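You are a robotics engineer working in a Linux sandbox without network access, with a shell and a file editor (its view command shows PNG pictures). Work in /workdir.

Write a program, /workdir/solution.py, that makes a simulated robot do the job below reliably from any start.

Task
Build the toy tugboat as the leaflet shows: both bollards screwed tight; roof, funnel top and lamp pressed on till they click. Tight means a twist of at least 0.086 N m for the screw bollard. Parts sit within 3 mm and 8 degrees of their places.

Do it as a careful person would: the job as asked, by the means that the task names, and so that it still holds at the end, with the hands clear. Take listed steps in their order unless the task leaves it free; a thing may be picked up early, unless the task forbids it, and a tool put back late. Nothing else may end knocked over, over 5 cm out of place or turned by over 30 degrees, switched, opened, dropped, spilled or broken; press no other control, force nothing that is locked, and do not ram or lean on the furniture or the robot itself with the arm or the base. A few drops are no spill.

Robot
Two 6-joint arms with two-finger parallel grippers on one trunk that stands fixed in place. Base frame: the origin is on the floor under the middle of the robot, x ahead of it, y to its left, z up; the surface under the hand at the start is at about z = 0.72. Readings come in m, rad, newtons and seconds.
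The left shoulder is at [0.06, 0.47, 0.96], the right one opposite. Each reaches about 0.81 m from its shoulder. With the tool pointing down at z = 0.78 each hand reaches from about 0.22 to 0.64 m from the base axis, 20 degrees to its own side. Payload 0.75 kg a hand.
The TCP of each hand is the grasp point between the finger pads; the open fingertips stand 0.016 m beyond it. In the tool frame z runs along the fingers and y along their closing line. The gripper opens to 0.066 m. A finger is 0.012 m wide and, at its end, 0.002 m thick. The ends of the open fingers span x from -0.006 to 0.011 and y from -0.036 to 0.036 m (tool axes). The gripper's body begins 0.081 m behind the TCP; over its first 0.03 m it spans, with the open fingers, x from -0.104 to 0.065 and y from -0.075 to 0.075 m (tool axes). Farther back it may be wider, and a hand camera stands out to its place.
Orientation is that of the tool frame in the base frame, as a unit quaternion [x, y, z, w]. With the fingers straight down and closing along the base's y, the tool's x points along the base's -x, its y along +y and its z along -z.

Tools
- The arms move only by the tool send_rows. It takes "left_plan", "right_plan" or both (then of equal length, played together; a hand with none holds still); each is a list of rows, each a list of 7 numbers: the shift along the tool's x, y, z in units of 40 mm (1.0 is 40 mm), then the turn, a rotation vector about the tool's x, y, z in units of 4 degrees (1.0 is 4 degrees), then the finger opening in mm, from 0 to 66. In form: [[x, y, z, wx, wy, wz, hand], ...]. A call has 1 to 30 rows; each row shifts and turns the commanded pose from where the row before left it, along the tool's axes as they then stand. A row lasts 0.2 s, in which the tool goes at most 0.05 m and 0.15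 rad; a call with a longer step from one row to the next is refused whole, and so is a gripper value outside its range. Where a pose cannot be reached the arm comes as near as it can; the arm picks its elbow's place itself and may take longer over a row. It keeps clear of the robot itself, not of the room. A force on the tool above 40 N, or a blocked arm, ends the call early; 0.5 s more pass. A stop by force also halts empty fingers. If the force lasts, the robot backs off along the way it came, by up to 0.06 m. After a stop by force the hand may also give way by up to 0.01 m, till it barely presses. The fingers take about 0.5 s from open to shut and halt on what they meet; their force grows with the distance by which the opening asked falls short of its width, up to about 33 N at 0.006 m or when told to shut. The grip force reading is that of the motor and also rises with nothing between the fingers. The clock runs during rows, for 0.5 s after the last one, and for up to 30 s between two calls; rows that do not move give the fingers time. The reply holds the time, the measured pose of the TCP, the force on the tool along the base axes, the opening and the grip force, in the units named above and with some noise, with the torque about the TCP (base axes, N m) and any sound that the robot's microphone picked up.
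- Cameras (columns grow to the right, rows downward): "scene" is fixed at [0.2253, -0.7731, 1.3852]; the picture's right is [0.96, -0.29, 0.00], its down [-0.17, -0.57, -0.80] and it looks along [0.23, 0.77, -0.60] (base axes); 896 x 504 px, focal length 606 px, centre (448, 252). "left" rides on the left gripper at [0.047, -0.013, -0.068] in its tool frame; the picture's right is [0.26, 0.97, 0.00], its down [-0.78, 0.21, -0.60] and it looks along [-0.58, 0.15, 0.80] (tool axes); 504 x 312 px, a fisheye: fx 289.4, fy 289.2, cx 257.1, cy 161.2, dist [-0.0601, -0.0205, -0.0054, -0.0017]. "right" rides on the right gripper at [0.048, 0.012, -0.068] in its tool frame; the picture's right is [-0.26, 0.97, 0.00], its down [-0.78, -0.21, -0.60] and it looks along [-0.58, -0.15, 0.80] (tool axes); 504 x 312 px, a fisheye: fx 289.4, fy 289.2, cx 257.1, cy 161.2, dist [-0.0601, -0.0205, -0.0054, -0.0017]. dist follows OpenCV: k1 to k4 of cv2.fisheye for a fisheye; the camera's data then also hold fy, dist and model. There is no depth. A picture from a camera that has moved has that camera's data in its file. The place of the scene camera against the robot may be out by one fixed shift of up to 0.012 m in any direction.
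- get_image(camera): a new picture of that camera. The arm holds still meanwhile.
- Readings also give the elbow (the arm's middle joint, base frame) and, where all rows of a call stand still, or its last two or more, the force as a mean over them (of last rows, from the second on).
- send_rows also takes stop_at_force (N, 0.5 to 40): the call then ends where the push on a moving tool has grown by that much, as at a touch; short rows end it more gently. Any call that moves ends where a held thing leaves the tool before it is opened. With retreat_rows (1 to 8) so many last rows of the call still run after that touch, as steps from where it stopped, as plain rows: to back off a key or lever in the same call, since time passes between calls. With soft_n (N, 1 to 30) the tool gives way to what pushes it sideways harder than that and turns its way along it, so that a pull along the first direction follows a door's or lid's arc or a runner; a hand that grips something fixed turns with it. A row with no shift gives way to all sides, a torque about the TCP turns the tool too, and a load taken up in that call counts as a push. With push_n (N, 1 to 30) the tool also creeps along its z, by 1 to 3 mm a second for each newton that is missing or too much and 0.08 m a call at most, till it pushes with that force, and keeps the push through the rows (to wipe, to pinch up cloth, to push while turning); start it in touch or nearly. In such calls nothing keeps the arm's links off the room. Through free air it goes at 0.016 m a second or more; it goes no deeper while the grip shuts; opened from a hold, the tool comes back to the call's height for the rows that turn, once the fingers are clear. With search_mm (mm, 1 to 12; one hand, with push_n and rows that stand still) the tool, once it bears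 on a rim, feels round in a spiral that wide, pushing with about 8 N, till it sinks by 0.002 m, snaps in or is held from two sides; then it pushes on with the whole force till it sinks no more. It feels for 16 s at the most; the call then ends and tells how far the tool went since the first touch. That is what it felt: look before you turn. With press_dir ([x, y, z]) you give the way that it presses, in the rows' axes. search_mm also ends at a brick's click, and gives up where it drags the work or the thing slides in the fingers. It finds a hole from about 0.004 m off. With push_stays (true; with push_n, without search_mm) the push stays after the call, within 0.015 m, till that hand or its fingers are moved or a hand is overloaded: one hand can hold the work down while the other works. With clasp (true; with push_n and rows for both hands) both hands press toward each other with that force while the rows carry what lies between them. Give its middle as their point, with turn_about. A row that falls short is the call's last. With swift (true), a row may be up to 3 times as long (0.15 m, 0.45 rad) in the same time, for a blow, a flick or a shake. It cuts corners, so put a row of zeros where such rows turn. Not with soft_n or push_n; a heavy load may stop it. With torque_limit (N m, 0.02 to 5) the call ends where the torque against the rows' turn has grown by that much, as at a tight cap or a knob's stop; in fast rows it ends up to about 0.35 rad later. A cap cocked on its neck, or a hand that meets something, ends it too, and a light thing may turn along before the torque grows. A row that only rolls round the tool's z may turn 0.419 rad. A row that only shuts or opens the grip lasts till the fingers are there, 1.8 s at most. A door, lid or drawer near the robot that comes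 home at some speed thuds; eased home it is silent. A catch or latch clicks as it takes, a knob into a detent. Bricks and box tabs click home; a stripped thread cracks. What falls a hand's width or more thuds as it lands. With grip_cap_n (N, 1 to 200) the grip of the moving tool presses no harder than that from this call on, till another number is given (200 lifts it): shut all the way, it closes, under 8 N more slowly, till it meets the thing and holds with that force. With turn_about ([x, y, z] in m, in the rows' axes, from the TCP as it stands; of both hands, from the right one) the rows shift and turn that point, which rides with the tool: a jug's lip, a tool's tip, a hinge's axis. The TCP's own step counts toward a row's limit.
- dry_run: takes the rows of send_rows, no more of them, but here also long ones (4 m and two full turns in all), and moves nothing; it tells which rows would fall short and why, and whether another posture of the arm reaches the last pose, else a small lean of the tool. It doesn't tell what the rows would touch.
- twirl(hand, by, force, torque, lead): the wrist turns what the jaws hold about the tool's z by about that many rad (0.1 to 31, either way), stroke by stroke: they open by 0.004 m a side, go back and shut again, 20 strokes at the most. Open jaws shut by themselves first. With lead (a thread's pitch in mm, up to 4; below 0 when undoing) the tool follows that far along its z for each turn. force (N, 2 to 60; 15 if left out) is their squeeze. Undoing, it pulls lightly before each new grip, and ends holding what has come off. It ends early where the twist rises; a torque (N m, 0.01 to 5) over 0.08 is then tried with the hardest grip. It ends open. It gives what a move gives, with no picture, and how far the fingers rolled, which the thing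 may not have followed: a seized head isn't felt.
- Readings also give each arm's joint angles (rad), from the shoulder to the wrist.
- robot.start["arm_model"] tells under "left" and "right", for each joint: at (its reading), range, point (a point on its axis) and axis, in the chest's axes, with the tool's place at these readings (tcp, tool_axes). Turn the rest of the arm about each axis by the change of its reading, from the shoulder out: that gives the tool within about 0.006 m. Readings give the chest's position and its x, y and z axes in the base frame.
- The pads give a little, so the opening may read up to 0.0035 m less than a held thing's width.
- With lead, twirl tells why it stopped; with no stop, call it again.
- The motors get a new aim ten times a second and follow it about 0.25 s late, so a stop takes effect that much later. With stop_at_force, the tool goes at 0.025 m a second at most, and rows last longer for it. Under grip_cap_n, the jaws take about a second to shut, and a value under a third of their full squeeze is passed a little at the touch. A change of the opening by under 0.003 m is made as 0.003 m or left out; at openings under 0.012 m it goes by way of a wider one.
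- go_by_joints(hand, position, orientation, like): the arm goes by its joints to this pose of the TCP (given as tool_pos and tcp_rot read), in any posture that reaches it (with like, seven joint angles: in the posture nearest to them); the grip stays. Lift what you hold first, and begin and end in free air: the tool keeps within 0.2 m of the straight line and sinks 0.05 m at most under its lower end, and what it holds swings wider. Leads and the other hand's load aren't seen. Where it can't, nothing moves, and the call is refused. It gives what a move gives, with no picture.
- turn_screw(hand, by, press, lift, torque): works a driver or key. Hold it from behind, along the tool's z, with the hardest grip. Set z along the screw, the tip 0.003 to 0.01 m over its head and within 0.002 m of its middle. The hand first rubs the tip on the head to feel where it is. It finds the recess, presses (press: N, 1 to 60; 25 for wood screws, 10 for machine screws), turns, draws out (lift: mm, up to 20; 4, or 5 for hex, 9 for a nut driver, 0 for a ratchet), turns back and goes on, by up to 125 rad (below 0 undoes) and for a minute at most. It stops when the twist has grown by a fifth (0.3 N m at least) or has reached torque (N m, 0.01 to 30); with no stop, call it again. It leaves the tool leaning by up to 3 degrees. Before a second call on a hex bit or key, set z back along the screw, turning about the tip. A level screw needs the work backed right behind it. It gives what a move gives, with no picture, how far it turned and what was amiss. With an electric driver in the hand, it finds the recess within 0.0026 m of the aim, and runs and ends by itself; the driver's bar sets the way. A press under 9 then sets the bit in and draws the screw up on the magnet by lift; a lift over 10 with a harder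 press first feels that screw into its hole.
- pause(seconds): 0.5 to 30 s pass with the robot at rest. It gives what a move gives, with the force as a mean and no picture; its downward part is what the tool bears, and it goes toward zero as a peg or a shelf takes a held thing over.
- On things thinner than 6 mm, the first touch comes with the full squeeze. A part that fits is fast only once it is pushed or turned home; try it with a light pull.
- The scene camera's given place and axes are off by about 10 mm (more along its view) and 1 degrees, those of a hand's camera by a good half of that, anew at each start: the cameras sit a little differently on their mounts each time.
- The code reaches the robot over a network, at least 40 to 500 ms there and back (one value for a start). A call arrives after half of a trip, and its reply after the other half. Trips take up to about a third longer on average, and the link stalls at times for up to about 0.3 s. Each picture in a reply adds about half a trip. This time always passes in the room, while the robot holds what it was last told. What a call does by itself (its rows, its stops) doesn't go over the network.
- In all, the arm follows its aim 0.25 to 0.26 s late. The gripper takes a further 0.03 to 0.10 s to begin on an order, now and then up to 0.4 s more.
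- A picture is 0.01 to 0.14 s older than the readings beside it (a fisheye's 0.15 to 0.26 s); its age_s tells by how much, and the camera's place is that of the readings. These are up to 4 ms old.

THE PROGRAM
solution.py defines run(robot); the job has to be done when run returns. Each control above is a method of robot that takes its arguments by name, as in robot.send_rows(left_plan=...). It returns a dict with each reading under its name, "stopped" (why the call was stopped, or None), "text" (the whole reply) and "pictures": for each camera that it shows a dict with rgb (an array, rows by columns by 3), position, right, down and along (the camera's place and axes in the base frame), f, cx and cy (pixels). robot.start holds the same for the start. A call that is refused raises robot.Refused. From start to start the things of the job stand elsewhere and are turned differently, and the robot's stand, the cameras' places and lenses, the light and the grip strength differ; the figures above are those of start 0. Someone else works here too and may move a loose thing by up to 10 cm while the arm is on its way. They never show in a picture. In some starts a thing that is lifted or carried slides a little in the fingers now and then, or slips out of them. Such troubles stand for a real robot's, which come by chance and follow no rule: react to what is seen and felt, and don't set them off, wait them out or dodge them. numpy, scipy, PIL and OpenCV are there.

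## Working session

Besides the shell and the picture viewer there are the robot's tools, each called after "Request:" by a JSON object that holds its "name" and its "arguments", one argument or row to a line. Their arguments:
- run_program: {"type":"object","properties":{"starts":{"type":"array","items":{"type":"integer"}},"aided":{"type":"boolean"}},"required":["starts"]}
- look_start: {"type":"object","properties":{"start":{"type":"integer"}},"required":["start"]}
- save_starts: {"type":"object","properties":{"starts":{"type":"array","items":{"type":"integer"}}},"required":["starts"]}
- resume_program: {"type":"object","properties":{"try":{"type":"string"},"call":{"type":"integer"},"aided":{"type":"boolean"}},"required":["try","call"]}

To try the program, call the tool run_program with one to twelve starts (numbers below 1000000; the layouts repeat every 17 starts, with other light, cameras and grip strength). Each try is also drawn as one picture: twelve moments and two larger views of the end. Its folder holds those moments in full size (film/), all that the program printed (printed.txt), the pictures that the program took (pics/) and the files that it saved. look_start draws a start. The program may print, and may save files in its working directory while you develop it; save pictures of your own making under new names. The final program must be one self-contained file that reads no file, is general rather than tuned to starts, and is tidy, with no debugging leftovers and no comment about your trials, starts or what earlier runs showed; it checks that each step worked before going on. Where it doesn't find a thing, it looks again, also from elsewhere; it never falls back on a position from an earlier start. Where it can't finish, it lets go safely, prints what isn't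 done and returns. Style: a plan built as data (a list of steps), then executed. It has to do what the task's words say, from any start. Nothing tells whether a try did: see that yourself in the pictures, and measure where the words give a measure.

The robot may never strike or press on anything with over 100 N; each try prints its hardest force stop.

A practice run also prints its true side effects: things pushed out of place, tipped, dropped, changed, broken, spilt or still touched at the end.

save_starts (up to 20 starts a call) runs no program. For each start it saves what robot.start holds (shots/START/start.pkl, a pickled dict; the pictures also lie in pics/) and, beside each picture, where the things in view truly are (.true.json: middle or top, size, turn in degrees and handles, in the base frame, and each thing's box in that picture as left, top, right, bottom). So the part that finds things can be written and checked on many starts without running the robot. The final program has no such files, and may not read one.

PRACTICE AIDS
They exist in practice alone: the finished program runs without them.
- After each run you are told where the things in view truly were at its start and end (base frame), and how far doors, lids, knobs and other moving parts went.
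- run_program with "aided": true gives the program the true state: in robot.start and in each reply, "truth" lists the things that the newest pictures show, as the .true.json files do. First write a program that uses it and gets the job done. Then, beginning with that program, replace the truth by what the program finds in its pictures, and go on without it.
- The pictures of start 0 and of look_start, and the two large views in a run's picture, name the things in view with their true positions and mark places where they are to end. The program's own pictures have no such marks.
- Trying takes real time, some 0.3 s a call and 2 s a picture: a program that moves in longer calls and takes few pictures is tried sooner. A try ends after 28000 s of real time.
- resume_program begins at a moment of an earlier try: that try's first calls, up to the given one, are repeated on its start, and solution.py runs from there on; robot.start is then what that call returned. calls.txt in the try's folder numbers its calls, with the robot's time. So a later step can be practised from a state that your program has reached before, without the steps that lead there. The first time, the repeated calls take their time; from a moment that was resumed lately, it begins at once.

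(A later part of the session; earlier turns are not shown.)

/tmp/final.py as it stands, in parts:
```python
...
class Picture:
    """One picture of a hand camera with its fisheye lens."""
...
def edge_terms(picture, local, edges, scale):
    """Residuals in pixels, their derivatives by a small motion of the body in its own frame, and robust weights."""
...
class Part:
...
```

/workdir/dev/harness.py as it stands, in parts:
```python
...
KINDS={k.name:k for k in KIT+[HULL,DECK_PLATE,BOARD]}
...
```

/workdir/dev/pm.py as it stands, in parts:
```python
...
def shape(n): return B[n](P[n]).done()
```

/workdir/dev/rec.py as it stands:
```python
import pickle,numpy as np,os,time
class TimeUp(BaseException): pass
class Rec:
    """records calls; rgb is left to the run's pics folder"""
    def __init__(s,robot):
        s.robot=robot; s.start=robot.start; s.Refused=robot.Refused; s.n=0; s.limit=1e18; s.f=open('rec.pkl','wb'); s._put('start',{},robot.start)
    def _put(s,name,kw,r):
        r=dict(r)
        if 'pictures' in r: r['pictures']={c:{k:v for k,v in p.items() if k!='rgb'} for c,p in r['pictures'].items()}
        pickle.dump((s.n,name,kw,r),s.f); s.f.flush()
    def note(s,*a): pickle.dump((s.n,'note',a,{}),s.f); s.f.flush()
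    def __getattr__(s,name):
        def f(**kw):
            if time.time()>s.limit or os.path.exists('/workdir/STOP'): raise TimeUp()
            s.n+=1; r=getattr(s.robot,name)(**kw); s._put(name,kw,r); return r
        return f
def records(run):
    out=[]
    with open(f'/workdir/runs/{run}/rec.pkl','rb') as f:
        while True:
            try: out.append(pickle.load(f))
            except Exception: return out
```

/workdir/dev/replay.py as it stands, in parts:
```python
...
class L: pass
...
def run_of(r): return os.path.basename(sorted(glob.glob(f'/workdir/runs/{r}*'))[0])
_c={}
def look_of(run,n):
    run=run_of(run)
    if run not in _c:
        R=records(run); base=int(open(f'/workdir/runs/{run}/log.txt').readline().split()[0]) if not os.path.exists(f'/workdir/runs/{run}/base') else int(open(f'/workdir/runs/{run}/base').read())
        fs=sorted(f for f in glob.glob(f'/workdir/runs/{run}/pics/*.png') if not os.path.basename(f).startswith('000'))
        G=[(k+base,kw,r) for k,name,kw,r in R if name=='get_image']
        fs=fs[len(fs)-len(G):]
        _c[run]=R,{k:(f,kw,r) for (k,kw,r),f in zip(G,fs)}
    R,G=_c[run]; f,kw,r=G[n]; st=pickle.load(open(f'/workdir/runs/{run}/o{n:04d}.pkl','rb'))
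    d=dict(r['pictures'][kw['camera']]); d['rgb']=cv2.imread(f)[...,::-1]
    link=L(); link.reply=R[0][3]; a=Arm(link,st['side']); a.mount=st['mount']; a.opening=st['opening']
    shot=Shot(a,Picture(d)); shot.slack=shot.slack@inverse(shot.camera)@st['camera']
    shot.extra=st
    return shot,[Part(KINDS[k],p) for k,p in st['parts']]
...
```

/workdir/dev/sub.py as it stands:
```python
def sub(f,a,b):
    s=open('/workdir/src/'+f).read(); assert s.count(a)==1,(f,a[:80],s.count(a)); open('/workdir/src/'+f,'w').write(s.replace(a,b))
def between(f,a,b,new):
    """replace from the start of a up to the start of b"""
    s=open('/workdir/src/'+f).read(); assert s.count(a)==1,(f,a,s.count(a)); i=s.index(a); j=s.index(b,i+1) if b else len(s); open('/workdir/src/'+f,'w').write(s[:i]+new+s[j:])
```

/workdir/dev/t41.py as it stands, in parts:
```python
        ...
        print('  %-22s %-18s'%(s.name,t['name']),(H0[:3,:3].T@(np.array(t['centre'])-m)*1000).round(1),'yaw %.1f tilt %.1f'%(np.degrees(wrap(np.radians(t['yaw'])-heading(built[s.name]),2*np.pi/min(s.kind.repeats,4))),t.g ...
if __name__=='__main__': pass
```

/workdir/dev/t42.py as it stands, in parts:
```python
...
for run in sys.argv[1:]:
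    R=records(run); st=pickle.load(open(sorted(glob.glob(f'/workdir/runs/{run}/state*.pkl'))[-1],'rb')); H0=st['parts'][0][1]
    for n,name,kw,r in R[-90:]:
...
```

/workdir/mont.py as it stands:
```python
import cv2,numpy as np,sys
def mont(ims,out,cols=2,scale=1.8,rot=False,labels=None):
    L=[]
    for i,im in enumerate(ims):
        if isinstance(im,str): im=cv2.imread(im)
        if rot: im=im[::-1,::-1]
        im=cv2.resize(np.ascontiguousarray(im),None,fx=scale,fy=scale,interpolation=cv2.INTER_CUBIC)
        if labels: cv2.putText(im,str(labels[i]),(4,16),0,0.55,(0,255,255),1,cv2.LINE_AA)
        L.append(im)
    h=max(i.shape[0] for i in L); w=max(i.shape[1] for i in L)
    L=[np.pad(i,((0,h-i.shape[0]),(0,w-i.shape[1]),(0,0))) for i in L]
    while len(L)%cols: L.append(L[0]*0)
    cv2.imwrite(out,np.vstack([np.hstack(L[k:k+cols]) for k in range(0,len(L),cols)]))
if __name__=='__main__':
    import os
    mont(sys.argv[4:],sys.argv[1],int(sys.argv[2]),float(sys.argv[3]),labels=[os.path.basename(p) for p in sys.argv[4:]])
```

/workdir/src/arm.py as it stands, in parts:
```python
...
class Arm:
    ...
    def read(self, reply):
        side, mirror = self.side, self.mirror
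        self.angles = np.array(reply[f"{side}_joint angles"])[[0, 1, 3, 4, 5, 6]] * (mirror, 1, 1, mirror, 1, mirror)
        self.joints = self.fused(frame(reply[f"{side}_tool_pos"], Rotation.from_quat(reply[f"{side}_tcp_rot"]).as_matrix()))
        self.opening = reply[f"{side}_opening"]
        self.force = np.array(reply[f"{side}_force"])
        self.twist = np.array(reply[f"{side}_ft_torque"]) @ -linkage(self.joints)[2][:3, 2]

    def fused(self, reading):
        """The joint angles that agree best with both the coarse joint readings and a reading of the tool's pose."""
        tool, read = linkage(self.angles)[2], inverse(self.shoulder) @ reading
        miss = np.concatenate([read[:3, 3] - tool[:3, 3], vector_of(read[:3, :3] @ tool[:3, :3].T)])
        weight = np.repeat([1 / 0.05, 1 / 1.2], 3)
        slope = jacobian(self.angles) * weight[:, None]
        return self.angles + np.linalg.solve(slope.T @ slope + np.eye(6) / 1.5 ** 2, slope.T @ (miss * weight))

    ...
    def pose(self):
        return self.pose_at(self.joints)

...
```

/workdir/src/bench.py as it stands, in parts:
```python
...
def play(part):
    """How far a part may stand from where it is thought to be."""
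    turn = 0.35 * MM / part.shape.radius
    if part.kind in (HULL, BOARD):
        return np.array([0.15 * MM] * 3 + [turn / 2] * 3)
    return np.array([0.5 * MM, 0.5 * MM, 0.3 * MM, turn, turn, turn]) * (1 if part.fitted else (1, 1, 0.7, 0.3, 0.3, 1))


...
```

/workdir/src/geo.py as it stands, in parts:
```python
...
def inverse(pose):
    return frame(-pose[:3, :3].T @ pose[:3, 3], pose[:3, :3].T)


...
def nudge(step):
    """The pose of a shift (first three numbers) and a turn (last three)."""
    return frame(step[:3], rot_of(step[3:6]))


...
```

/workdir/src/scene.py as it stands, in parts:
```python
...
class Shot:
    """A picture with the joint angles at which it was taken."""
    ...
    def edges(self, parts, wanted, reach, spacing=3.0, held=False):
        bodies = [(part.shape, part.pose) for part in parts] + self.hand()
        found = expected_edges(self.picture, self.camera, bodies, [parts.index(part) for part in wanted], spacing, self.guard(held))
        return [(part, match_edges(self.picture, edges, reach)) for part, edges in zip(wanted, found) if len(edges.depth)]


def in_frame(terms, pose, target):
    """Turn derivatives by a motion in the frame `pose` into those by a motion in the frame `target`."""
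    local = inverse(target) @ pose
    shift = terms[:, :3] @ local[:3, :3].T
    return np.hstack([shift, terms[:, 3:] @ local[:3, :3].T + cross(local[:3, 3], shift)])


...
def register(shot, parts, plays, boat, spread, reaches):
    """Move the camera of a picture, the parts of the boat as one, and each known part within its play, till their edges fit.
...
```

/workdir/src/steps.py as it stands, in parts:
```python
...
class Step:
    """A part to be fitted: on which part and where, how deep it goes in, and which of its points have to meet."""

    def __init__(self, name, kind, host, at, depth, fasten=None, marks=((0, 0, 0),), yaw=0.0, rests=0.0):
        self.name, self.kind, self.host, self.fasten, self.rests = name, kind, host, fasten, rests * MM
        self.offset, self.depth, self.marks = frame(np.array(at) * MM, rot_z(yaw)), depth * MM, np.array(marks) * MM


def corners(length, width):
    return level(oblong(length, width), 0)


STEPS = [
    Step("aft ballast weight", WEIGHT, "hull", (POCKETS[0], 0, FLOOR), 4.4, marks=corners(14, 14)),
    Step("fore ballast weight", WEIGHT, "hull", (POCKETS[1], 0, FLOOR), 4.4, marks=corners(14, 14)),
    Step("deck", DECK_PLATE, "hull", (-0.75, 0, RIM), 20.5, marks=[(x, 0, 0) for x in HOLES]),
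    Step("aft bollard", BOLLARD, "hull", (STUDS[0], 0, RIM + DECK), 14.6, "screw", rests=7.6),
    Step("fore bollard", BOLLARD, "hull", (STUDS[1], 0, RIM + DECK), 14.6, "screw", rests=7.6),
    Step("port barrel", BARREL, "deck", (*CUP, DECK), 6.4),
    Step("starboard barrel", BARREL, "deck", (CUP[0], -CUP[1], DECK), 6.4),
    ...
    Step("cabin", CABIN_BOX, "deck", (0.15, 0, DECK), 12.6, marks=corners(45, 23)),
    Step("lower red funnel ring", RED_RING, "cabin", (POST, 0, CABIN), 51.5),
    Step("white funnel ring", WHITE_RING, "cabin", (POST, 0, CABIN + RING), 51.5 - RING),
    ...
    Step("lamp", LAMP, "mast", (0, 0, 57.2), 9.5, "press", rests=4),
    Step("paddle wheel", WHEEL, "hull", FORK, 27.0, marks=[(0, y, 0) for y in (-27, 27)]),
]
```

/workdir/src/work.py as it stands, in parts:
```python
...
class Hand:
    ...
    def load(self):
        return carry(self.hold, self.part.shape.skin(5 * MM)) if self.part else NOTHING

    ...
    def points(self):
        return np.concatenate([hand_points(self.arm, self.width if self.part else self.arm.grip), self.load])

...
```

```bash
cd /workdir/dev && cat > t43.py <<'EOF'
"""bundle adjustment of the finished boat: heights and height scales of the parts"""
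from replay import *
import copy
def shots_of(run,lo,hi):
    look_of(run,hi); R,G=_c[run_of(run)] if False else __import__('replay')._c[run_of(run)]
    st=pickle.load(open(sorted(glob.glob(f'/workdir/runs/{run}/state*.pkl'))[-1],'rb')); link=L(); link.reply=R[0][3]
    arms={}
    for d in st['arms']:
        a=Arm(link,d['side']); a.__dict__.update(d); a.trim=np.eye(4); arms[a.side]=a
    out=[]
    for k,(f,kw,r) in G.items():
        if lo<=k<=hi:
            d=dict(r['pictures'][kw['camera']]); d['rgb']=cv2.imread(f)[...,::-1]; a=arms[kw['camera']]; a.read(r); p=Picture(d)
            a.joints=a.fused(p.given@inverse(a.nominal_mount)); out.append(Shot(a,p))
    P=[Part(KINDS[k],p) for k,p,f in st['parts']]
    for p in P: p.fitted=True
    return out,P
if __name__=='__main__':
  for run,lo,hi in(('029_start0',1040,1064),('029_start13',977,1000),('029_start14',1166,1190)):
    shots,P=shots_of(run,lo,hi); first=[p.pose.copy() for p in P]
    for s in shots:
        register(s,P,{p:play(p) for p in P},[p for p in P if p.kind is not BOARD],DRIFT*2,(8,4,2))
        for p,f in zip(P,first): p.pose=f.copy()
    n=6*len(shots)+7*len(P); tot=np.zeros(n); scale=np.zeros(len(P))
    spread=np.concatenate([np.tile([5*MM]*3+[0.02]*3,len(shots))]+[[1e-6]*7 if p.kind is HULL else [0.7*MM,0.7*MM,3*MM,0.004,0.004,0.01,0.03] for p in P])
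    for p in P: p.shape=copy.copy(p.shape); p.v0=p.shape.vertices.copy()
    for reach in(5,4,3,3,2,2,2):
        found=[(i,s,p,e) for i,s in enumerate(shots) for p,e in s.edges(P,P,reach,2.0)]
        normal,pull=np.diag(spread**-2),tot/spread**2; fits=[]
        for i,s,p,e in found:
            miss,slope,w=edge_terms(s.picture,inverse(s.camera)@p.pose,e,max(0.6,0.4*reach))
            T=np.hstack([-in_frame(slope,p.pose,s.camera),slope,slope[:,2:3]*e.points[:,2:3]]); ix=np.append(np.arange(6)+6*i,6*len(shots)+7*P.index(p)+np.arange(7))
            normal[np.ix_(ix,ix)]+=T.T@(T*w[:,None]); pull[ix]+=T.T@(w*miss); fits.extend((abs(miss)<0.8)&(w>0))
        step=-np.linalg.solve(normal,pull); tot+=step
        for i,s in enumerate(shots): s.slack=s.slack@nudge(step[6*i:6*i+6])
        for j,p in enumerate(P):
            o=6*len(shots)+7*j; p.pose=p.pose@nudge(step[o:o+6]); p.shape.vertices=p.v0*(1,1,1+tot[o+6])
    print(run,len(shots),np.mean(fits))
    for j,p in sorted(enumerate(P),key=lambda x:first[x[0]][2,3]):
        o=6*len(shots)+7*j; z=(p.pose[2,3]-BOARD_TOP)*1000
        print('  %-18s xy %s  foot %.1f (%+.1f) top %.1f  dheight %+.1f'%(p.kind.name,(tot[o:o+2]*1000).round(1),z,tot[o+2]*1000,z+p.v0[:,2].max()*(1+tot[o+6])*1000,p.v0[:,2].max()*tot[o+6]*1000))
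EOF
python3 t43.py
```

```text
Traceback (most recent call last):
  File "/workdir/dev/t43.py", line 20, in <module>
    shots,P=shots_of(run,lo,hi); first=[p.pose.copy() for p in P]
            ~~~~~~~~^^^^^^^^^^^
  File "/workdir/dev/t43.py", line 13, in shots_of
    d=dict(r['pictures'][kw['camera']]); d['rgb']=cv2.imread(f)[...,::-1]; a=arms[kw['camera']]; a.read(r); p=Picture(d)
                                                                                                 ~~~~~~^^^
  File "/workdir/src/arm.py", line 91, in read
    self.angles = np.array(reply[f"{side}_joint angles"])[[0, 1, 3, 4, 5, 6]] * (mirror, 1, 1, mirror, 1, mirror)
                           ~~~~~^^^^^^^^^^^^^^^^^^^^^^^^
KeyError: 'left_joint angles'
```

```bash
cd /workdir/dev && sed -i "s/a.read(r); p=Picture(d)/a.read([x[3] for x in R if x[0]<=k and 'left_opening' in x[3]][-1]); p=Picture(d)/" t43.py && python3 t43.py
```

```text
029_start0 5 0.07292376594294615
  board              xy [ 0.  -0.1]  foot -0.0 (-0.0) top -0.0  dheight +0.0
  hull               xy [-0.  0.]  foot 0.1 (+0.0) top 64.0  dheight +0.0
  ballast weight     xy [0. 0.]  foot 18.3 (+0.0) top 37.6  dheight +0.0
  ballast weight     xy [0. 0.]  foot 18.3 (+0.0) top 37.6  dheight +0.0
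  paddle wheel       xy [-0.1 -0.2]  foot 34.4 (-1.3) top 57.0  dheight -0.4
  deck               xy [-0.3  0.3]  foot 42.8 (-0.7) top 61.3  dheight +0.0
  bollard            xy [ 0.  -0.2]  foot 48.7 (-0.7) top 68.7  dheight -0.0
  life ring          xy [-0.3  0.1]  foot 50.5 (+1.2) top 62.0  dheight +0.0
  life ring          xy [0.1 0. ]  foot 50.1 (+0.7) top 61.6  dheight +0.0
  cabin              xy [ 0.6 -0.5]  foot 49.5 (+0.1) top 137.9  dheight +1.6
  barrel             xy [ 0. -0.]  foot 48.8 (-0.6) top 76.3  dheight -0.0
  barrel             xy [ 0.2 -0.3]  foot 47.7 (-1.7) top 75.3  dheight +0.1
  bollard            xy [-0.1  0.1]  foot 49.5 (+0.1) top 69.5  dheight -0.0
  red funnel ring    xy [ 0.2 -0. ]  foot 85.3 (+0.6) top 98.9  dheight +0.0
  wheelhouse         xy [-0.1  0.1]  foot 84.5 (-0.2) top 119.8  dheight -0.1
  white funnel ring  xy [ 0.1 -0. ]  foot 99.3 (+1.0) top 112.9  dheight +0.0
  red funnel ring    xy [-0. -0.]  foot 111.8 (-0.1) top 125.4  dheight -0.0
  roof               xy [-0.3  0.2]  foot 113.8 (-1.0) top 136.1  dheight -0.1
  mast               xy [ 0. -0.]  foot 124.0 (-1.4) top 190.5  dheight -0.3
  funnel top         xy [-0.1  0.1]  foot 125.7 (-0.6) top 142.3  dheight -0.0
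  pennant            xy [ 0.1 -0. ]  foot 150.3 (-1.0) top 168.0  dheight +0.1
  lamp               xy [-0.1  0. ]  foot 182.4 (-0.2) top 202.7  dheight -0.0
029_start13 5 0.02515463917525773
  board              xy [-0.  0.]  foot 0.5 (+0.5) top 0.5  dheight +0.0
  hull               xy [ 0. -0.]  foot 0.0 (-0.0) top 63.9  dheight -0.0
  ballast weight     xy [0. 0.]  foot 18.2 (+0.0) top 37.5  dheight +0.0
  ballast weight     xy [0. 0.]  foot 18.2 (+0.0) top 37.5  dheight +0.0
  paddle wheel       xy [0. 0.]  foot 34.9 (-0.7) top 58.0  dheight +0.1
  deck               xy [-0.   0.1]  foot 43.3 (-0.2) top 61.8  dheight +0.0
  bollard            xy [ 0. -0.]  foot 49.1 (-0.2) top 69.1  dheight -0.0
  life ring          xy [-0. -0.]  foot 48.9 (-0.4) top 60.4  dheight -0.0
  life ring          xy [ 0.  -0.1]  foot 49.1 (-0.2) top 60.6  dheight -0.0
  cabin              xy [-0.   0.1]  foot 50.7 (+1.3) top 137.9  dheight +0.4
  barrel             xy [0. 0.]  foot 49.6 (+0.3) top 77.1  dheight +0.0
  barrel             xy [-0.  0.]  foot 49.4 (+0.0) top 76.9  dheight +0.0
  bollard            xy [-0.  0.]  foot 49.0 (-0.3) top 69.0  dheight -0.0
  red funnel ring    xy [ 0. -0.]  foot 84.7 (+0.1) top 98.3  dheight +0.0
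  wheelhouse         xy [-0.  0.]  foot 84.6 (-0.0) top 120.0  dheight -0.0
  white funnel ring  xy [ 0.1 -0. ]  foot 98.2 (-0.0) top 111.8  dheight -0.0
  red funnel ring    xy [0.1 0.1]  foot 114.4 (+2.5) top 128.0  dheight +0.0
  roof               xy [-0.1 -0.1]  foot 114.2 (-0.5) top 136.5  dheight +0.0
  mast               xy [ 0. -0.]  foot 125.9 (+0.5) top 192.7  dheight +0.1
  funnel top         xy [-0.3 -0.2]  foot 125.4 (-0.8) top 142.0  dheight +0.0
  pennant            xy [-0.2  0.1]  foot 151.9 (+0.5) top 169.4  dheight -0.0
  lamp               xy [-0.   0.3]  foot 181.7 (-0.9) top 202.0  dheight +0.0
029_start14 5 0.05807533030960363
  hull               xy [-0.  0.]  foot -0.1 (+0.0) top 63.8  dheight +0.0
  board              xy [0.  0.1]  foot 0.7 (+0.7) top 0.7  dheight +0.0
  ballast weight     xy [0. 0.]  foot 18.1 (+0.0) top 37.4  dheight +0.0
  ballast weight     xy [0. 0.]  foot 18.1 (+0.0) top 37.4  dheight +0.0
  paddle wheel       xy [ 0.2 -0.2]  foot 36.4 (+0.8) top 59.2  dheight -0.3
  deck               xy [-0.2  0.3]  foot 43.8 (+0.5) top 62.3  dheight -0.0
  bollard            xy [0.1 0. ]  foot 50.9 (+1.7) top 71.0  dheight +0.1
  barrel             xy [0.1 0. ]  foot 49.5 (+0.3) top 77.0  dheight +0.0
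  barrel             xy [ 0. -0.]  foot 48.5 (-0.7) top 75.9  dheight -0.0
  cabin              xy [0.1 0.4]  foot 49.1 (-0.2) top 135.2  dheight -0.6
  life ring          xy [-0.2 -0.1]  foot 47.4 (-1.9) top 58.8  dheight -0.0
  life ring          xy [-0.   0.1]  foot 48.8 (-0.4) top 60.3  dheight +0.0
  bollard            xy [-0.2 -0.2]  foot 50.0 (+0.7) top 70.1  dheight +0.1
  wheelhouse         xy [-0.1 -0.5]  foot 83.8 (-0.7) top 119.2  dheight -0.0
  red funnel ring    xy [-0. -0.]  foot 82.7 (-1.8) top 96.3  dheight -0.0
  white funnel ring  xy [-0.1 -0.2]  foot 96.9 (-1.3) top 110.5  dheight +0.0
  red funnel ring    xy [ 0.2 -0.2]  foot 111.3 (-0.4) top 124.9  dheight +0.0
  roof               xy [0.1 0.1]  foot 116.2 (+1.6) top 138.4  dheight -0.1
  mast               xy [-0.  0.]  foot 125.2 (-0.0) top 191.9  dheight -0.0
  funnel top         xy [0.2 0.6]  foot 125.8 (-0.3) top 142.4  dheight +0.0
  pennant            xy [-0.1  0. ]  foot 152.0 (+0.8) top 169.6  dheight -0.0
  lamp               xy [ 0.1 -0. ]  foot 182.6 (+0.2) top 202.9  dheight +0.0
```

```bash
cd /workdir && ls runs/029_start0/pics | grep -c png; ls runs/029_start0/pics | grep png | sort -n | tail -8; ls runs/029_start0/pics | grep png | head -8; grep -c get_image runs/029_start0/calls.txt
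```

```text
165
1093_left.png
1097_left.png
1099_left.png
1114_left.png
1119_right.png
1122_right.png
1127_left.png
1130_left.png
000_left.png
000_right.png
000_scene.png
006_right.png
010_right.png
013_right.png
017_right.png
021_right.png
162
```

```bash
cd /workdir/dev && python3 - <<'EOF'
s=open('replay.py').read()
s=s.replace("if not os.path.basename(f).startswith('000'))","if not os.path.basename(f).startswith('000')); fs.sort(key=lambda f:int(os.path.basename(f).split('_')[0]))")
open('replay.py','w').write(s)
EOF
python3 t43.py
```

```text
029_start0 5 0.7472042101306268
  board              xy [0.  1.2]  foot -1.0 (-1.0) top -1.0  dheight +0.0
  hull               xy [0. 0.]  foot 0.1 (-0.0) top 64.0  dheight -0.0
  ballast weight     xy [0. 0.]  foot 18.3 (+0.0) top 37.6  dheight +0.0
  ballast weight     xy [0. 0.]  foot 18.3 (+0.0) top 37.6  dheight +0.0
  paddle wheel       xy [0.4 1.2]  foot 35.9 (+0.3) top 59.1  dheight +0.1
  deck               xy [-0.6 -0.8]  foot 43.8 (+0.3) top 62.4  dheight +0.1
  bollard            xy [-0.   0.1]  foot 50.0 (+0.7) top 69.5  dheight -0.5
  life ring          xy [-0.2 -0.6]  foot 49.1 (-0.3) top 60.4  dheight -0.1
  life ring          xy [-0.4 -0.8]  foot 49.3 (-0.0) top 60.8  dheight -0.1
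  cabin              xy [-0.1 -0.5]  foot 49.7 (+0.3) top 135.1  dheight -1.4
  barrel             xy [-0.6 -0.1]  foot 49.0 (-0.4) top 76.5  dheight -0.0
  barrel             xy [-0.   0.2]  foot 48.9 (-0.5) top 76.9  dheight +0.5
  bollard            xy [ 0.6 -0.3]  foot 49.2 (-0.2) top 69.0  dheight -0.2
  red funnel ring    xy [ 0.6 -0.7]  foot 86.0 (+1.3) top 99.5  dheight -0.0
  wheelhouse         xy [-0.4  0.2]  foot 85.8 (+1.1) top 120.6  dheight -0.6
  white funnel ring  xy [ 0.4 -0.7]  foot 99.6 (+1.3) top 113.8  dheight +0.6
  red funnel ring    xy [ 0.5 -0. ]  foot 113.7 (+1.9) top 127.2  dheight -0.1
  roof               xy [-0.1  0.2]  foot 117.7 (+2.9) top 139.4  dheight -0.6
  mast               xy [-0.2  0.3]  foot 128.9 (+3.5) top 195.5  dheight -0.2
  funnel top         xy [ 0.2 -0.2]  foot 128.0 (+1.7) top 144.3  dheight -0.2
  pennant            xy [ 0.6 -0.3]  foot 154.7 (+3.3) top 172.2  dheight -0.1
  lamp               xy [0.1 0.6]  foot 187.0 (+4.4) top 207.0  dheight -0.3
029_start13 5 0.7851336793653902
  board              xy [0.3 0.5]  foot -0.2 (-0.2) top -0.2  dheight +0.0
  hull               xy [-0. -0.]  foot 0.0 (-0.0) top 63.9  dheight -0.0
  ballast weight     xy [0. 0.]  foot 18.2 (+0.0) top 37.5  dheight +0.0
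  ballast weight     xy [0. 0.]  foot 18.2 (+0.0) top 37.5  dheight +0.0
  paddle wheel       xy [0.2 0.6]  foot 35.7 (+0.1) top 58.7  dheight -0.1
  deck               xy [0.6 0.1]  foot 44.2 (+0.8) top 62.6  dheight -0.1
  bollard            xy [-0.5 -0.1]  foot 50.0 (+0.7) top 69.8  dheight -0.2
  life ring          xy [0.1 1.1]  foot 49.8 (+0.5) top 61.1  dheight -0.2
  life ring          xy [0.4 0.2]  foot 49.5 (+0.2) top 60.9  dheight -0.1
  cabin              xy [0.7 0.1]  foot 50.4 (+1.0) top 136.1  dheight -1.1
  barrel             xy [ 0.1 -0.1]  foot 50.2 (+0.9) top 78.0  dheight +0.3
  barrel             xy [ 0.8 -0.4]  foot 49.7 (+0.4) top 77.4  dheight +0.2
  bollard            xy [-0.  -0.5]  foot 50.4 (+1.0) top 70.2  dheight -0.2
  red funnel ring    xy [0.9 0.2]  foot 86.3 (+1.7) top 100.4  dheight +0.5
  wheelhouse         xy [0.4 0.4]  foot 86.5 (+1.9) top 121.2  dheight -0.7
  white funnel ring  xy [0.6 0.3]  foot 100.6 (+2.4) top 114.7  dheight +0.5
  red funnel ring    xy [0.7 0.8]  foot 114.4 (+2.6) top 127.8  dheight -0.2
  roof               xy [0.6 0. ]  foot 118.5 (+3.8) top 140.2  dheight -0.6
  mast               xy [ 0.3 -0.1]  foot 129.1 (+3.7) top 196.4  dheight +0.7
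  funnel top         xy [0.7 0.3]  foot 128.8 (+2.6) top 144.7  dheight -0.7
  pennant            xy [-0.3  0.3]  foot 155.3 (+4.0) top 172.7  dheight -0.2
  lamp               xy [0.1 0.1]  foot 187.4 (+4.9) top 207.2  dheight -0.5
029_start14 5 0.7222799886567729
  hull               xy [0. 0.]  foot -0.1 (-0.0) top 63.8  dheight -0.0
  board              xy [-0.6  1.4]  foot -1.1 (-1.1) top -1.1  dheight +0.0
  ballast weight     xy [0. 0.]  foot 18.1 (+0.0) top 37.4  dheight +0.0
  ballast weight     xy [0. 0.]  foot 18.1 (+0.0) top 37.4  dheight +0.0
  paddle wheel       xy [ 0.5 -0.4]  foot 36.1 (+0.5) top 59.4  dheight +0.2
  deck               xy [-0.5 -0.8]  foot 43.6 (+0.3) top 62.3  dheight +0.2
  bollard            xy [ 0.9 -0.8]  foot 49.3 (+0.1) top 68.9  dheight -0.4
  barrel             xy [-0.2 -0.3]  foot 48.7 (-0.5) top 76.4  dheight +0.3
  barrel             xy [-0.2 -0.2]  foot 48.8 (-0.4) top 76.6  dheight +0.3
  cabin              xy [-0.5  0.1]  foot 49.6 (+0.4) top 134.7  dheight -1.7
  life ring          xy [-0.5 -1.1]  foot 48.9 (-0.3) top 60.4  dheight -0.0
  life ring          xy [-0.5 -0.9]  foot 49.1 (-0.1) top 60.6  dheight -0.0
  bollard            xy [ 0.3 -0. ]  foot 49.9 (+0.6) top 69.5  dheight -0.4
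  wheelhouse         xy [-0.7  0.8]  foot 85.7 (+1.2) top 120.4  dheight -0.7
  red funnel ring    xy [ 0.1 -0.3]  foot 85.9 (+1.4) top 99.4  dheight -0.1
  white funnel ring  xy [-0.1 -0.7]  foot 99.7 (+1.5) top 114.0  dheight +0.7
  red funnel ring    xy [0.  0.1]  foot 113.9 (+2.1) top 127.4  dheight -0.1
  roof               xy [-0.4  0.6]  foot 117.6 (+3.0) top 139.3  dheight -0.6
  mast               xy [-0.5  0.3]  foot 128.7 (+3.5) top 195.6  dheight +0.3
  funnel top         xy [-0.2  0.2]  foot 128.2 (+2.0) top 144.3  dheight -0.4
  pennant            xy [ 0.4 -0.6]  foot 154.6 (+3.3) top 172.1  dheight -0.0
  lamp               xy [-0.4  0.4]  foot 186.8 (+4.4) top 206.9  dheight -0.2
```

```bash
cd /workdir/dev && cat > t44.py <<'EOF'
"""heights at the end of each put, and before the first press"""
import sys,glob,re,collections
D=collections.defaultdict(list)
for f in sorted(sum((glob.glob(f'/workdir/runs/{r}*/log.txt') for r in sys.argv[1:]),[])):
    step=None; last=None; pre=None
    for l in open(f):
        w=l.split()
        if len(w)<2: continue
        if w[1]=='STEP': step=' '.join(w[2:]); pre=None
        elif w[1]=='steer': last=float(w[6].rstrip(']'))
        elif w[1]=='press' and w[2]=='8': pre=last
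        elif w[1]=='put': D[step].append(('%.1f>'%pre if pre is not None else '')+'%.1f'%float(w[3])+('' if w[2]=='True' else '!')); pre=None
for k,v in D.items(): print('%-22s'%k,' '.join(v))
EOF
python3 t44.py 029; cd ..; for s in 0 13 14 7; do awk '/STEP roof/{f=1} /time roof/{f=0} f' runs/029_start$s/log.txt | grep "steer\|press\|put\|sits" | cut -c1-110 | tail -14; echo; done
```

```text
aft ballast weight     -0.3 -1.4 -0.4 0.6 -0.7 0.1 -0.7 -1.3
fore ballast weight    1.5 0.0 -1.0 0.3 -0.3 -0.5 -0.1
deck                   0.8 1.5 0.4 0.8 0.5 0.7 0.8 1.0
aft bollard            6.9 7.6 8.1 7.8 7.7 7.5 7.4 7.9
fore bollard           7.4 7.1 7.8 7.2 7.3 7.6 7.5 7.4
port barrel            -0.4 -0.8 0.1 0.4 -0.0 0.1 -0.3 -0.6
starboard barrel       -0.1 0.4 -0.9 -0.8 -0.8 0.0 2.4 -0.5
port life ring         -0.4 -0.7 -1.4 0.9 -0.9 -1.5 -1.2 -0.6
starboard life ring    1.2 -0.8 -2.6 0.1 -1.2 0.4 -2.0 -2.3
cabin                  -0.3 -0.0 0.6 0.4 0.8 0.3 1.3
lower red funnel ring  0.6 1.0 0.2 0.6 0.6 0.2 0.7
white funnel ring      1.0 1.4 0.6 1.5 0.6 1.4 0.8
upper red funnel ring  0.4 1.4 0.6 1.1 1.9 2.3 1.3
funnel top             2.7>1.6 3.3>1.8 2.9>1.3 2.6>0.6 2.6>0.8 2.7>1.5
wheelhouse             1.1 0.9 0.4 0.4 0.6 1.2 0.7
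roof                   3.4>2.0 3.9>2.4 3.1>2.2 3.0>1.9 3.7>2.2 4.2>3.3 3.3>1.7
mast                   1.4 6.1! 1.7 1.9 1.9 1.8 2.1
pennant                1.6 0.9 2.1 1.7 1.8 1.0 2.0 1.6
lamp                   5.0>3.1 3.3>1.5 3.1>1.4 9.9>-51.3! 6.2>-51.6! 0.5>-12.4! 2.2>0.4 9.1>-16.1! 3.2>2.1 3.4>2.0
paddle wheel           -0.7 -0.4 -0.2 -1.1 -0.3 -0.9 -0.7 -1.2
 892     steer 0.00 0.00 [-0.7 -1.0 10.5] 1.26 owed 0.00 F [-2.9 -1.8 0.3]
 893     steer 0.00 0.00 [-0.6 0.1 8.8] 0.70 owed 0.00 F [0.5 -0.3 0.6]
 894     steer 1.50 0.00 [0.6 0.6 7.8] 0.92 owed 0.51 F [-0.5 -0.4 -0.8]
 895     steer 4.49 0.00 [-1.0 0.2 4.9] 1.03 owed 1.59 F [-1.3 -0.6 0.2]
 896     steer 3.41 0.00 [0.4 -0.0 3.7] 0.42 owed 3.71 F [-3.9 -3.3 1.3]
 897     steer 1.00 3.00 [0.0 1.2 3.4] 1.24 owed 4.50 F [-4.3 -2.8 2.1]
 898   press 8 3.28 1.42 [-1.6 -1.0 7.1] {}
 899   press 13 3.10 1.32 [2.3 1.1 13.2] {}
 900   press 18 3.09 1.10 [-0.7 -0.2 15.2] {}
 901   press 24 3.00 1.03 [2.2 1.3 18.8] {}
 902   press 30 2.00 0.97 [6.3 3.1 19.3] {'heard': 'snap'}
 902   put True 2.00 0.97
 906   sits? [126.3 127.6 127.4] 0.77 2.22 0.34 None/boat/[-1.7 -1.0 0.4] o0906
 909   sits? [109.8 109.0 109.0] 1.31 1.56 0.31 None/boat/[-0.9 -0.9 0.3] o0909

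 785     steer 0.00 0.00 [-1.3 -0.4 8.5] 1.39 owed 0.00 F [-4.8 -3.8 -1.2]
 786     steer 1.50 0.00 [-0.2 1.1 4.1] 1.11 owed 0.00 F [2.2 2.0 2.3]
 787     steer 0.00 0.00 [-1.7 0.1 4.1] 1.73 owed 0.00 F [-1.9 -1.6 0.6]
 788     steer 4.64 0.00 [1.0 0.5 4.2] 1.15 owed 4.64 F [-3.5 -5.4 0.4]
 789     steer 1.00 3.00 [0.4 2.0 4.0] 2.08 owed 5.40 F [2.3 1.4 5.8]
 790     steer 1.00 4.00 [-0.1 0.8 4.1] 0.88 owed 6.40 F [-1.5 -1.4 2.7]
 792     steer 1.00 5.00 [0.0 0.2 3.9] 0.25 owed 7.40 F [-2.7 -1.8 2.5]
 793   press 8 3.60 0.35 [2.1 1.6 10.4] {}
 794   press 13 3.41 0.38 [2.7 3.5 14.3] {}
 795   press 18 3.30 0.32 [1.3 1.8 15.8] {}
 796   press 24 2.41 1.68 [0.2 0.1 16.7] {'heard': 'snap'}
 796   put True 2.41 1.68
 800   sits? [122.6 129.6 123.2] 0.77 3.10 0.69 None/boat/[-1.6 1.4 -0.2] o0800
 803   sits? [121.2 121.3 122.0] 0.32 2.35 0.82 None/boat/[-1.1 1.4 -0.3] o0803

 981     steer 10.00 0.00 [-1.1 -0.5 6.4] 1.21 owed 0.00 F [2.2 -0.1 1.4]
 982     steer 5.42 0.00 [-1.3 -0.7 0.8] 1.56 owed 0.00 F [-4.8 -0.9 1.1]
 983     steer 0.00 0.00 [0.8 -0.2 0.0] 0.83 owed 0.00 F [-3.7 -0.1 0.7]
 992     steer 7.43 0.00 [-1.0 -0.9 6.4] 1.45 owed 0.00 F [-4.0 -1.7 1.5]
 993     steer 0.00 0.00 [-0.7 -0.1 4.7] 0.72 owed 0.00 F [-1.9 -1.6 0.0]
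 994     steer 5.00 0.00 [0.9 0.9 3.3] 1.27 owed 3.63 F [-1.9 -0.3 2.6]
 995     steer 1.00 3.00 [1.9 1.3 3.1] 2.49 owed 4.47 F [2.6 1.4 7.2]
 996   press 8 3.15 2.40 [0.5 1.4 8.7] {}
 997   press 13 3.13 1.97 [-0.8 -0.3 10.2] {}
 998   press 18 3.03 1.92 [0.9 0.2 15.7] {}
 999   press 24 2.22 1.87 [1.2 1.1 18.4] {'heard': 'snap'}
 999   put True 2.22 1.87
1003   sits? [126.0 125.6 125.9] 1.43 1.47 0.53 None/boat/[-1.9 1.5 1.2] o1003

 796     steer 10.00 0.00 [-2.4 -0.1 9.0] 2.46 owed 0.00 F [-0.6 0.5 1.3]
 797     steer 8.04 0.00 [-0.9 -0.5 1.3] 1.06 owed 0.28 F [-1.0 -0.9 0.3]
 806     steer 5.79 0.00 [-2.0 -0.3 6.0] 1.99 owed 0.00 F [-0.2 -0.1 2.1]
 807     steer 0.00 0.00 [-1.0 0.1 5.9] 1.23 owed 0.00 F [-1.7 -1.2 -0.2]
 808     steer 5.00 0.00 [-0.2 1.0 3.5] 1.08 owed 2.52 F [-1.4 -1.9 2.4]
 809     steer 1.50 0.00 [0.6 1.0 3.4] 1.18 owed 3.92 F [-0.2 -0.2 6.4]
 810     steer 1.00 3.00 [-0.8 0.8 3.3] 1.18 owed 4.88 F [-1.6 -1.6 5.9]
 811   press 8 3.22 1.33 [-0.3 -0.7 9.0] {}
 812   press 13 3.03 1.26 [1.1 1.3 12.9] {}
 813   press 18 2.94 1.35 [0.6 -0.5 16.4] {}
 814   press 24 1.74 1.07 [0.8 0.3 20.0] {'heard': 'snap'}
 814   put True 1.74 1.07
 818   sits? [106.5 108.1 106.3] 0.71 2.38 0.39 None/boat/[-2.4 1.3 0.4] o0818
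 821   sits? [113.4 111.7 113.3] 0.56 2.15 0.44 None/boat/[-2.7 1.5 0.3] o0821
```

```bash
cd /workdir/dev && python3 - <<'EOF'
from sub import *
between('steps.py','    Step("deck"','    Step("port barrel"','''    Step("deck", DECK_PLATE, "hull", (-0.75, 0, RIM + 0.3), 20.2, marks=[(x, 0, 0) for x in HOLES]),
    Step("aft bollard", BOLLARD, "hull", (STUDS[0], 0, 49.7), 14.2, "screw", rests=7.2),
    Step("fore bollard", BOLLARD, "hull", (STUDS[1], 0, 49.7), 14.2, "screw", rests=7.2),
''')
between('steps.py','    Step("lower red','    Step("paddle wheel"','''    Step("lower red funnel ring", RED_RING, "cabin", (POST, 0, 36.3), 50.5),
    Step("white funnel ring", WHITE_RING, "cabin", (POST, 0, 50.3), 36.5),
    Step("upper red funnel ring", RED_RING, "cabin", (POST, 0, 64.3), 22.5),
    Step("funnel top", FUNNEL_TOP, "cabin", (POST, 0, 78.5), 8.3, "press", rests=1.5),
    Step("wheelhouse", WHEELHOUSE, "cabin", (26.95, 0, 36.3), 6.2, marks=corners(16, 19)),
    Step("roof", ROOF_PLATE, "wheelhouse", (0, 0, 31.6), 3.8, "press", corners(18, 21), rests=1.4),
    Step("mast", MAST, "roof", (0, 0, 11.1), 11.2),
    Step("pennant", PENNANT, "mast", (0, 0, 26), 40.7, yaw=np.pi),
    Step("lamp", LAMP, "mast", (0, 0, 58.2), 8.5, "press", rests=1.7, circles=0),
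''')
sub('steps.py','yaw=0.0, rests=0.0):','yaw=0.0, rests=0.0, circles=6):')
sub('steps.py','self.fasten, self.rests = name, kind, host, fasten, rests * MM','self.fasten, self.rests, self.circles = name, kind, host, fasten, rests * MM, circles')
EOF
cat > t45.py <<'EOF'
"""per-vertex-level height corrections of the shapes, from pictures of the finished boat"""
from t43 import *
import collections
ALL=collections.defaultdict(list)
for run,lo,hi in(('029_start0',1040,1064),('029_start13',977,1000),('029_start14',1166,1190)):
    shots,P=shots_of(run,lo,hi); st=pickle.load(open(sorted(glob.glob(f'/workdir/runs/{run}/state*.pkl'))[-1],'rb'))
    F={k:P[i] for k,i in st['done'].items()}
    for s in STEPS: F[s.name].pose=F[s.host].pose@s.offset
    first=[p.pose.copy() for p in P]
    for s in shots:
        sh=register(s,P,{p:play(p) for p in P},[p for p in P if p.kind is not BOARD],DRIFT*2,(8,4,2))[0]
        for p,f in zip(P,first): p.pose=f.copy()
        print(run,np.median([v[0] for v in sh.values()]).round(2),end='; ')
    print()
    lev={}; n=6*len(shots)+6*len(P); spread=[np.tile([5*MM]*3+[0.02]*3,len(shots))]+[[1e-6]*6 if p.kind is HULL else [0.7*MM,0.7*MM,0.3*MM,0.004,0.004,0.01] for p in P]
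    for p in P:
        p.shape=copy.copy(p.shape); p.v0=p.shape.vertices.copy(); z,ix=np.unique(p.v0[:,2].round(4),return_inverse=True)
        lev[p]=z,ix,n; n+=len(z); spread.append([1*MM if p.kind in(CABIN_BOX,WHEELHOUSE,ROOF_PLATE,MAST,FUNNEL_TOP,RED_RING,WHITE_RING) else 1e-6]*len(z))
    spread=np.concatenate(spread); tot=np.zeros(n)
    for reach in(4,3,3,2,2,2):
        found=[(i,s,p,e) for i,s in enumerate(shots) for p,e in s.edges(P,P,reach,2.0)]
        normal,pull=np.diag(spread**-2),tot/spread**2; fits=[]
        for i,s,p,e in found:
            miss,slope,w=edge_terms(s.picture,inverse(s.camera)@p.pose,e,max(0.6,0.4*reach)); z,ix,o=lev[p]
            W=np.zeros((len(miss),len(z))); r=np.arange(len(miss)); np.add.at(W,(r,ix[p.shape.edges[e.edge,0]]),1-e.fraction); np.add.at(W,(r,ix[p.shape.edges[e.edge,1]]),e.fraction)
            T=np.hstack([-in_frame(slope,p.pose,s.camera),slope,slope[:,2:3]*W]); I=np.concatenate([np.arange(6)+6*i,6*len(shots)+6*P.index(p)+np.arange(6),o+np.arange(len(z))])
            normal[np.ix_(I,I)]+=T.T@(T*w[:,None]); pull[I]+=T.T@(w*miss); fits.extend((abs(miss)<0.8)&(w>0))
        step=-np.linalg.solve(normal,pull); tot+=step
        for i,s in enumerate(shots): s.slack=s.slack@nudge(step[6*i:6*i+6])
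        for j,p in enumerate(P):
            o=6*len(shots)+6*j; p.pose=p.pose@nudge(step[o:o+6]); z,ix,o=lev[p]; p.shape.vertices=p.v0+np.outer(tot[o+ix],UP)
    print(run,np.mean(fits))
    for j,p in enumerate(P):
        z,ix,o=lev[p]
        if spread[o]>1e-5:
            for k in range(len(z)): ALL[p.kind.name,round(z[k]*1000,1)].append((tot[o+k]+tot[6*len(shots)+6*j+2])*1000)
for k,v in ALL.items():
    if k[0]!='cabin' or not 18<k[1]<31: print(k,np.round(v,1))
print('portholes',np.mean([v for k,v in ALL.items() if k[0]=='cabin' and 18<k[1]<31]))
EOF
python3 t45.py
```

```text
029_start0 0.71; 029_start0 0.84; 029_start0 0.82; 029_start0 0.76; 029_start0 0.8; 
029_start0 0.7524121779859485
029_start13 0.84; 029_start13 0.8; 029_start13 0.82; 029_start13 0.82; 029_start13 0.79; 
029_start13 0.7842830612843319
029_start14 0.76; 029_start14 0.71; 029_start14 0.73; 029_start14 0.74; 029_start14 0.78; 
029_start14 0.7220435193945127
('red funnel ring', 0.0) [0.1 0.2 0.2 0.3 0.2 0.2]
('red funnel ring', 13.6) [-0.1  0.2  0.8 -0.   0.2  0.1]
('roof', 0.0) [0.7 0.9 0.7]
('roof', 10.6) [-0.   0.1 -0.1]
('roof', 22.3) [0.1 0.2 0.2]
('white funnel ring', 0.0) [-0.2  0.2 -0.2]
('white funnel ring', 13.6) [0.6 1.  0.8]
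('cabin', 0.0) [0.4 0.5 0.4]
('cabin', 14.4) [-0.1  0.2 -0.2]
('cabin', 35.3) [-0.3 -0.  -0.5]
('cabin', 42.5) [0.1 0.2 0. ]
('cabin', 77.6) [0.1 0.2 0. ]
('cabin', 85.3) [0.1 0.2 0. ]
('cabin', 86.8) [0.1 0.2 0. ]
('wheelhouse', 0.0) [0.  0.2 0.1]
('wheelhouse', 15.8) [0.  0.  0.1]
('wheelhouse', 28.0) [-0.5 -0.3 -0.5]
('wheelhouse', 30.1) [1. 1. 1.]
('wheelhouse', 35.4) [0.  0.1 0. ]
('mast', 0.0) [0.  0.1 0.1]
('mast', 26.0) [0.5 0.4 0.6]
('mast', 57.2) [0.1 0.3 0.2]
('mast', 65.2) [0.  0.1 0.1]
('mast', 66.7) [0.  0.1 0.1]
('funnel top', 0.0) [-0.   0.5  0.2]
('funnel top', 12.4) [0.2 0.1 0.3]
('funnel top', 16.6) [-0.3 -0.3 -0.2]
portholes 0.1784279121692372
```

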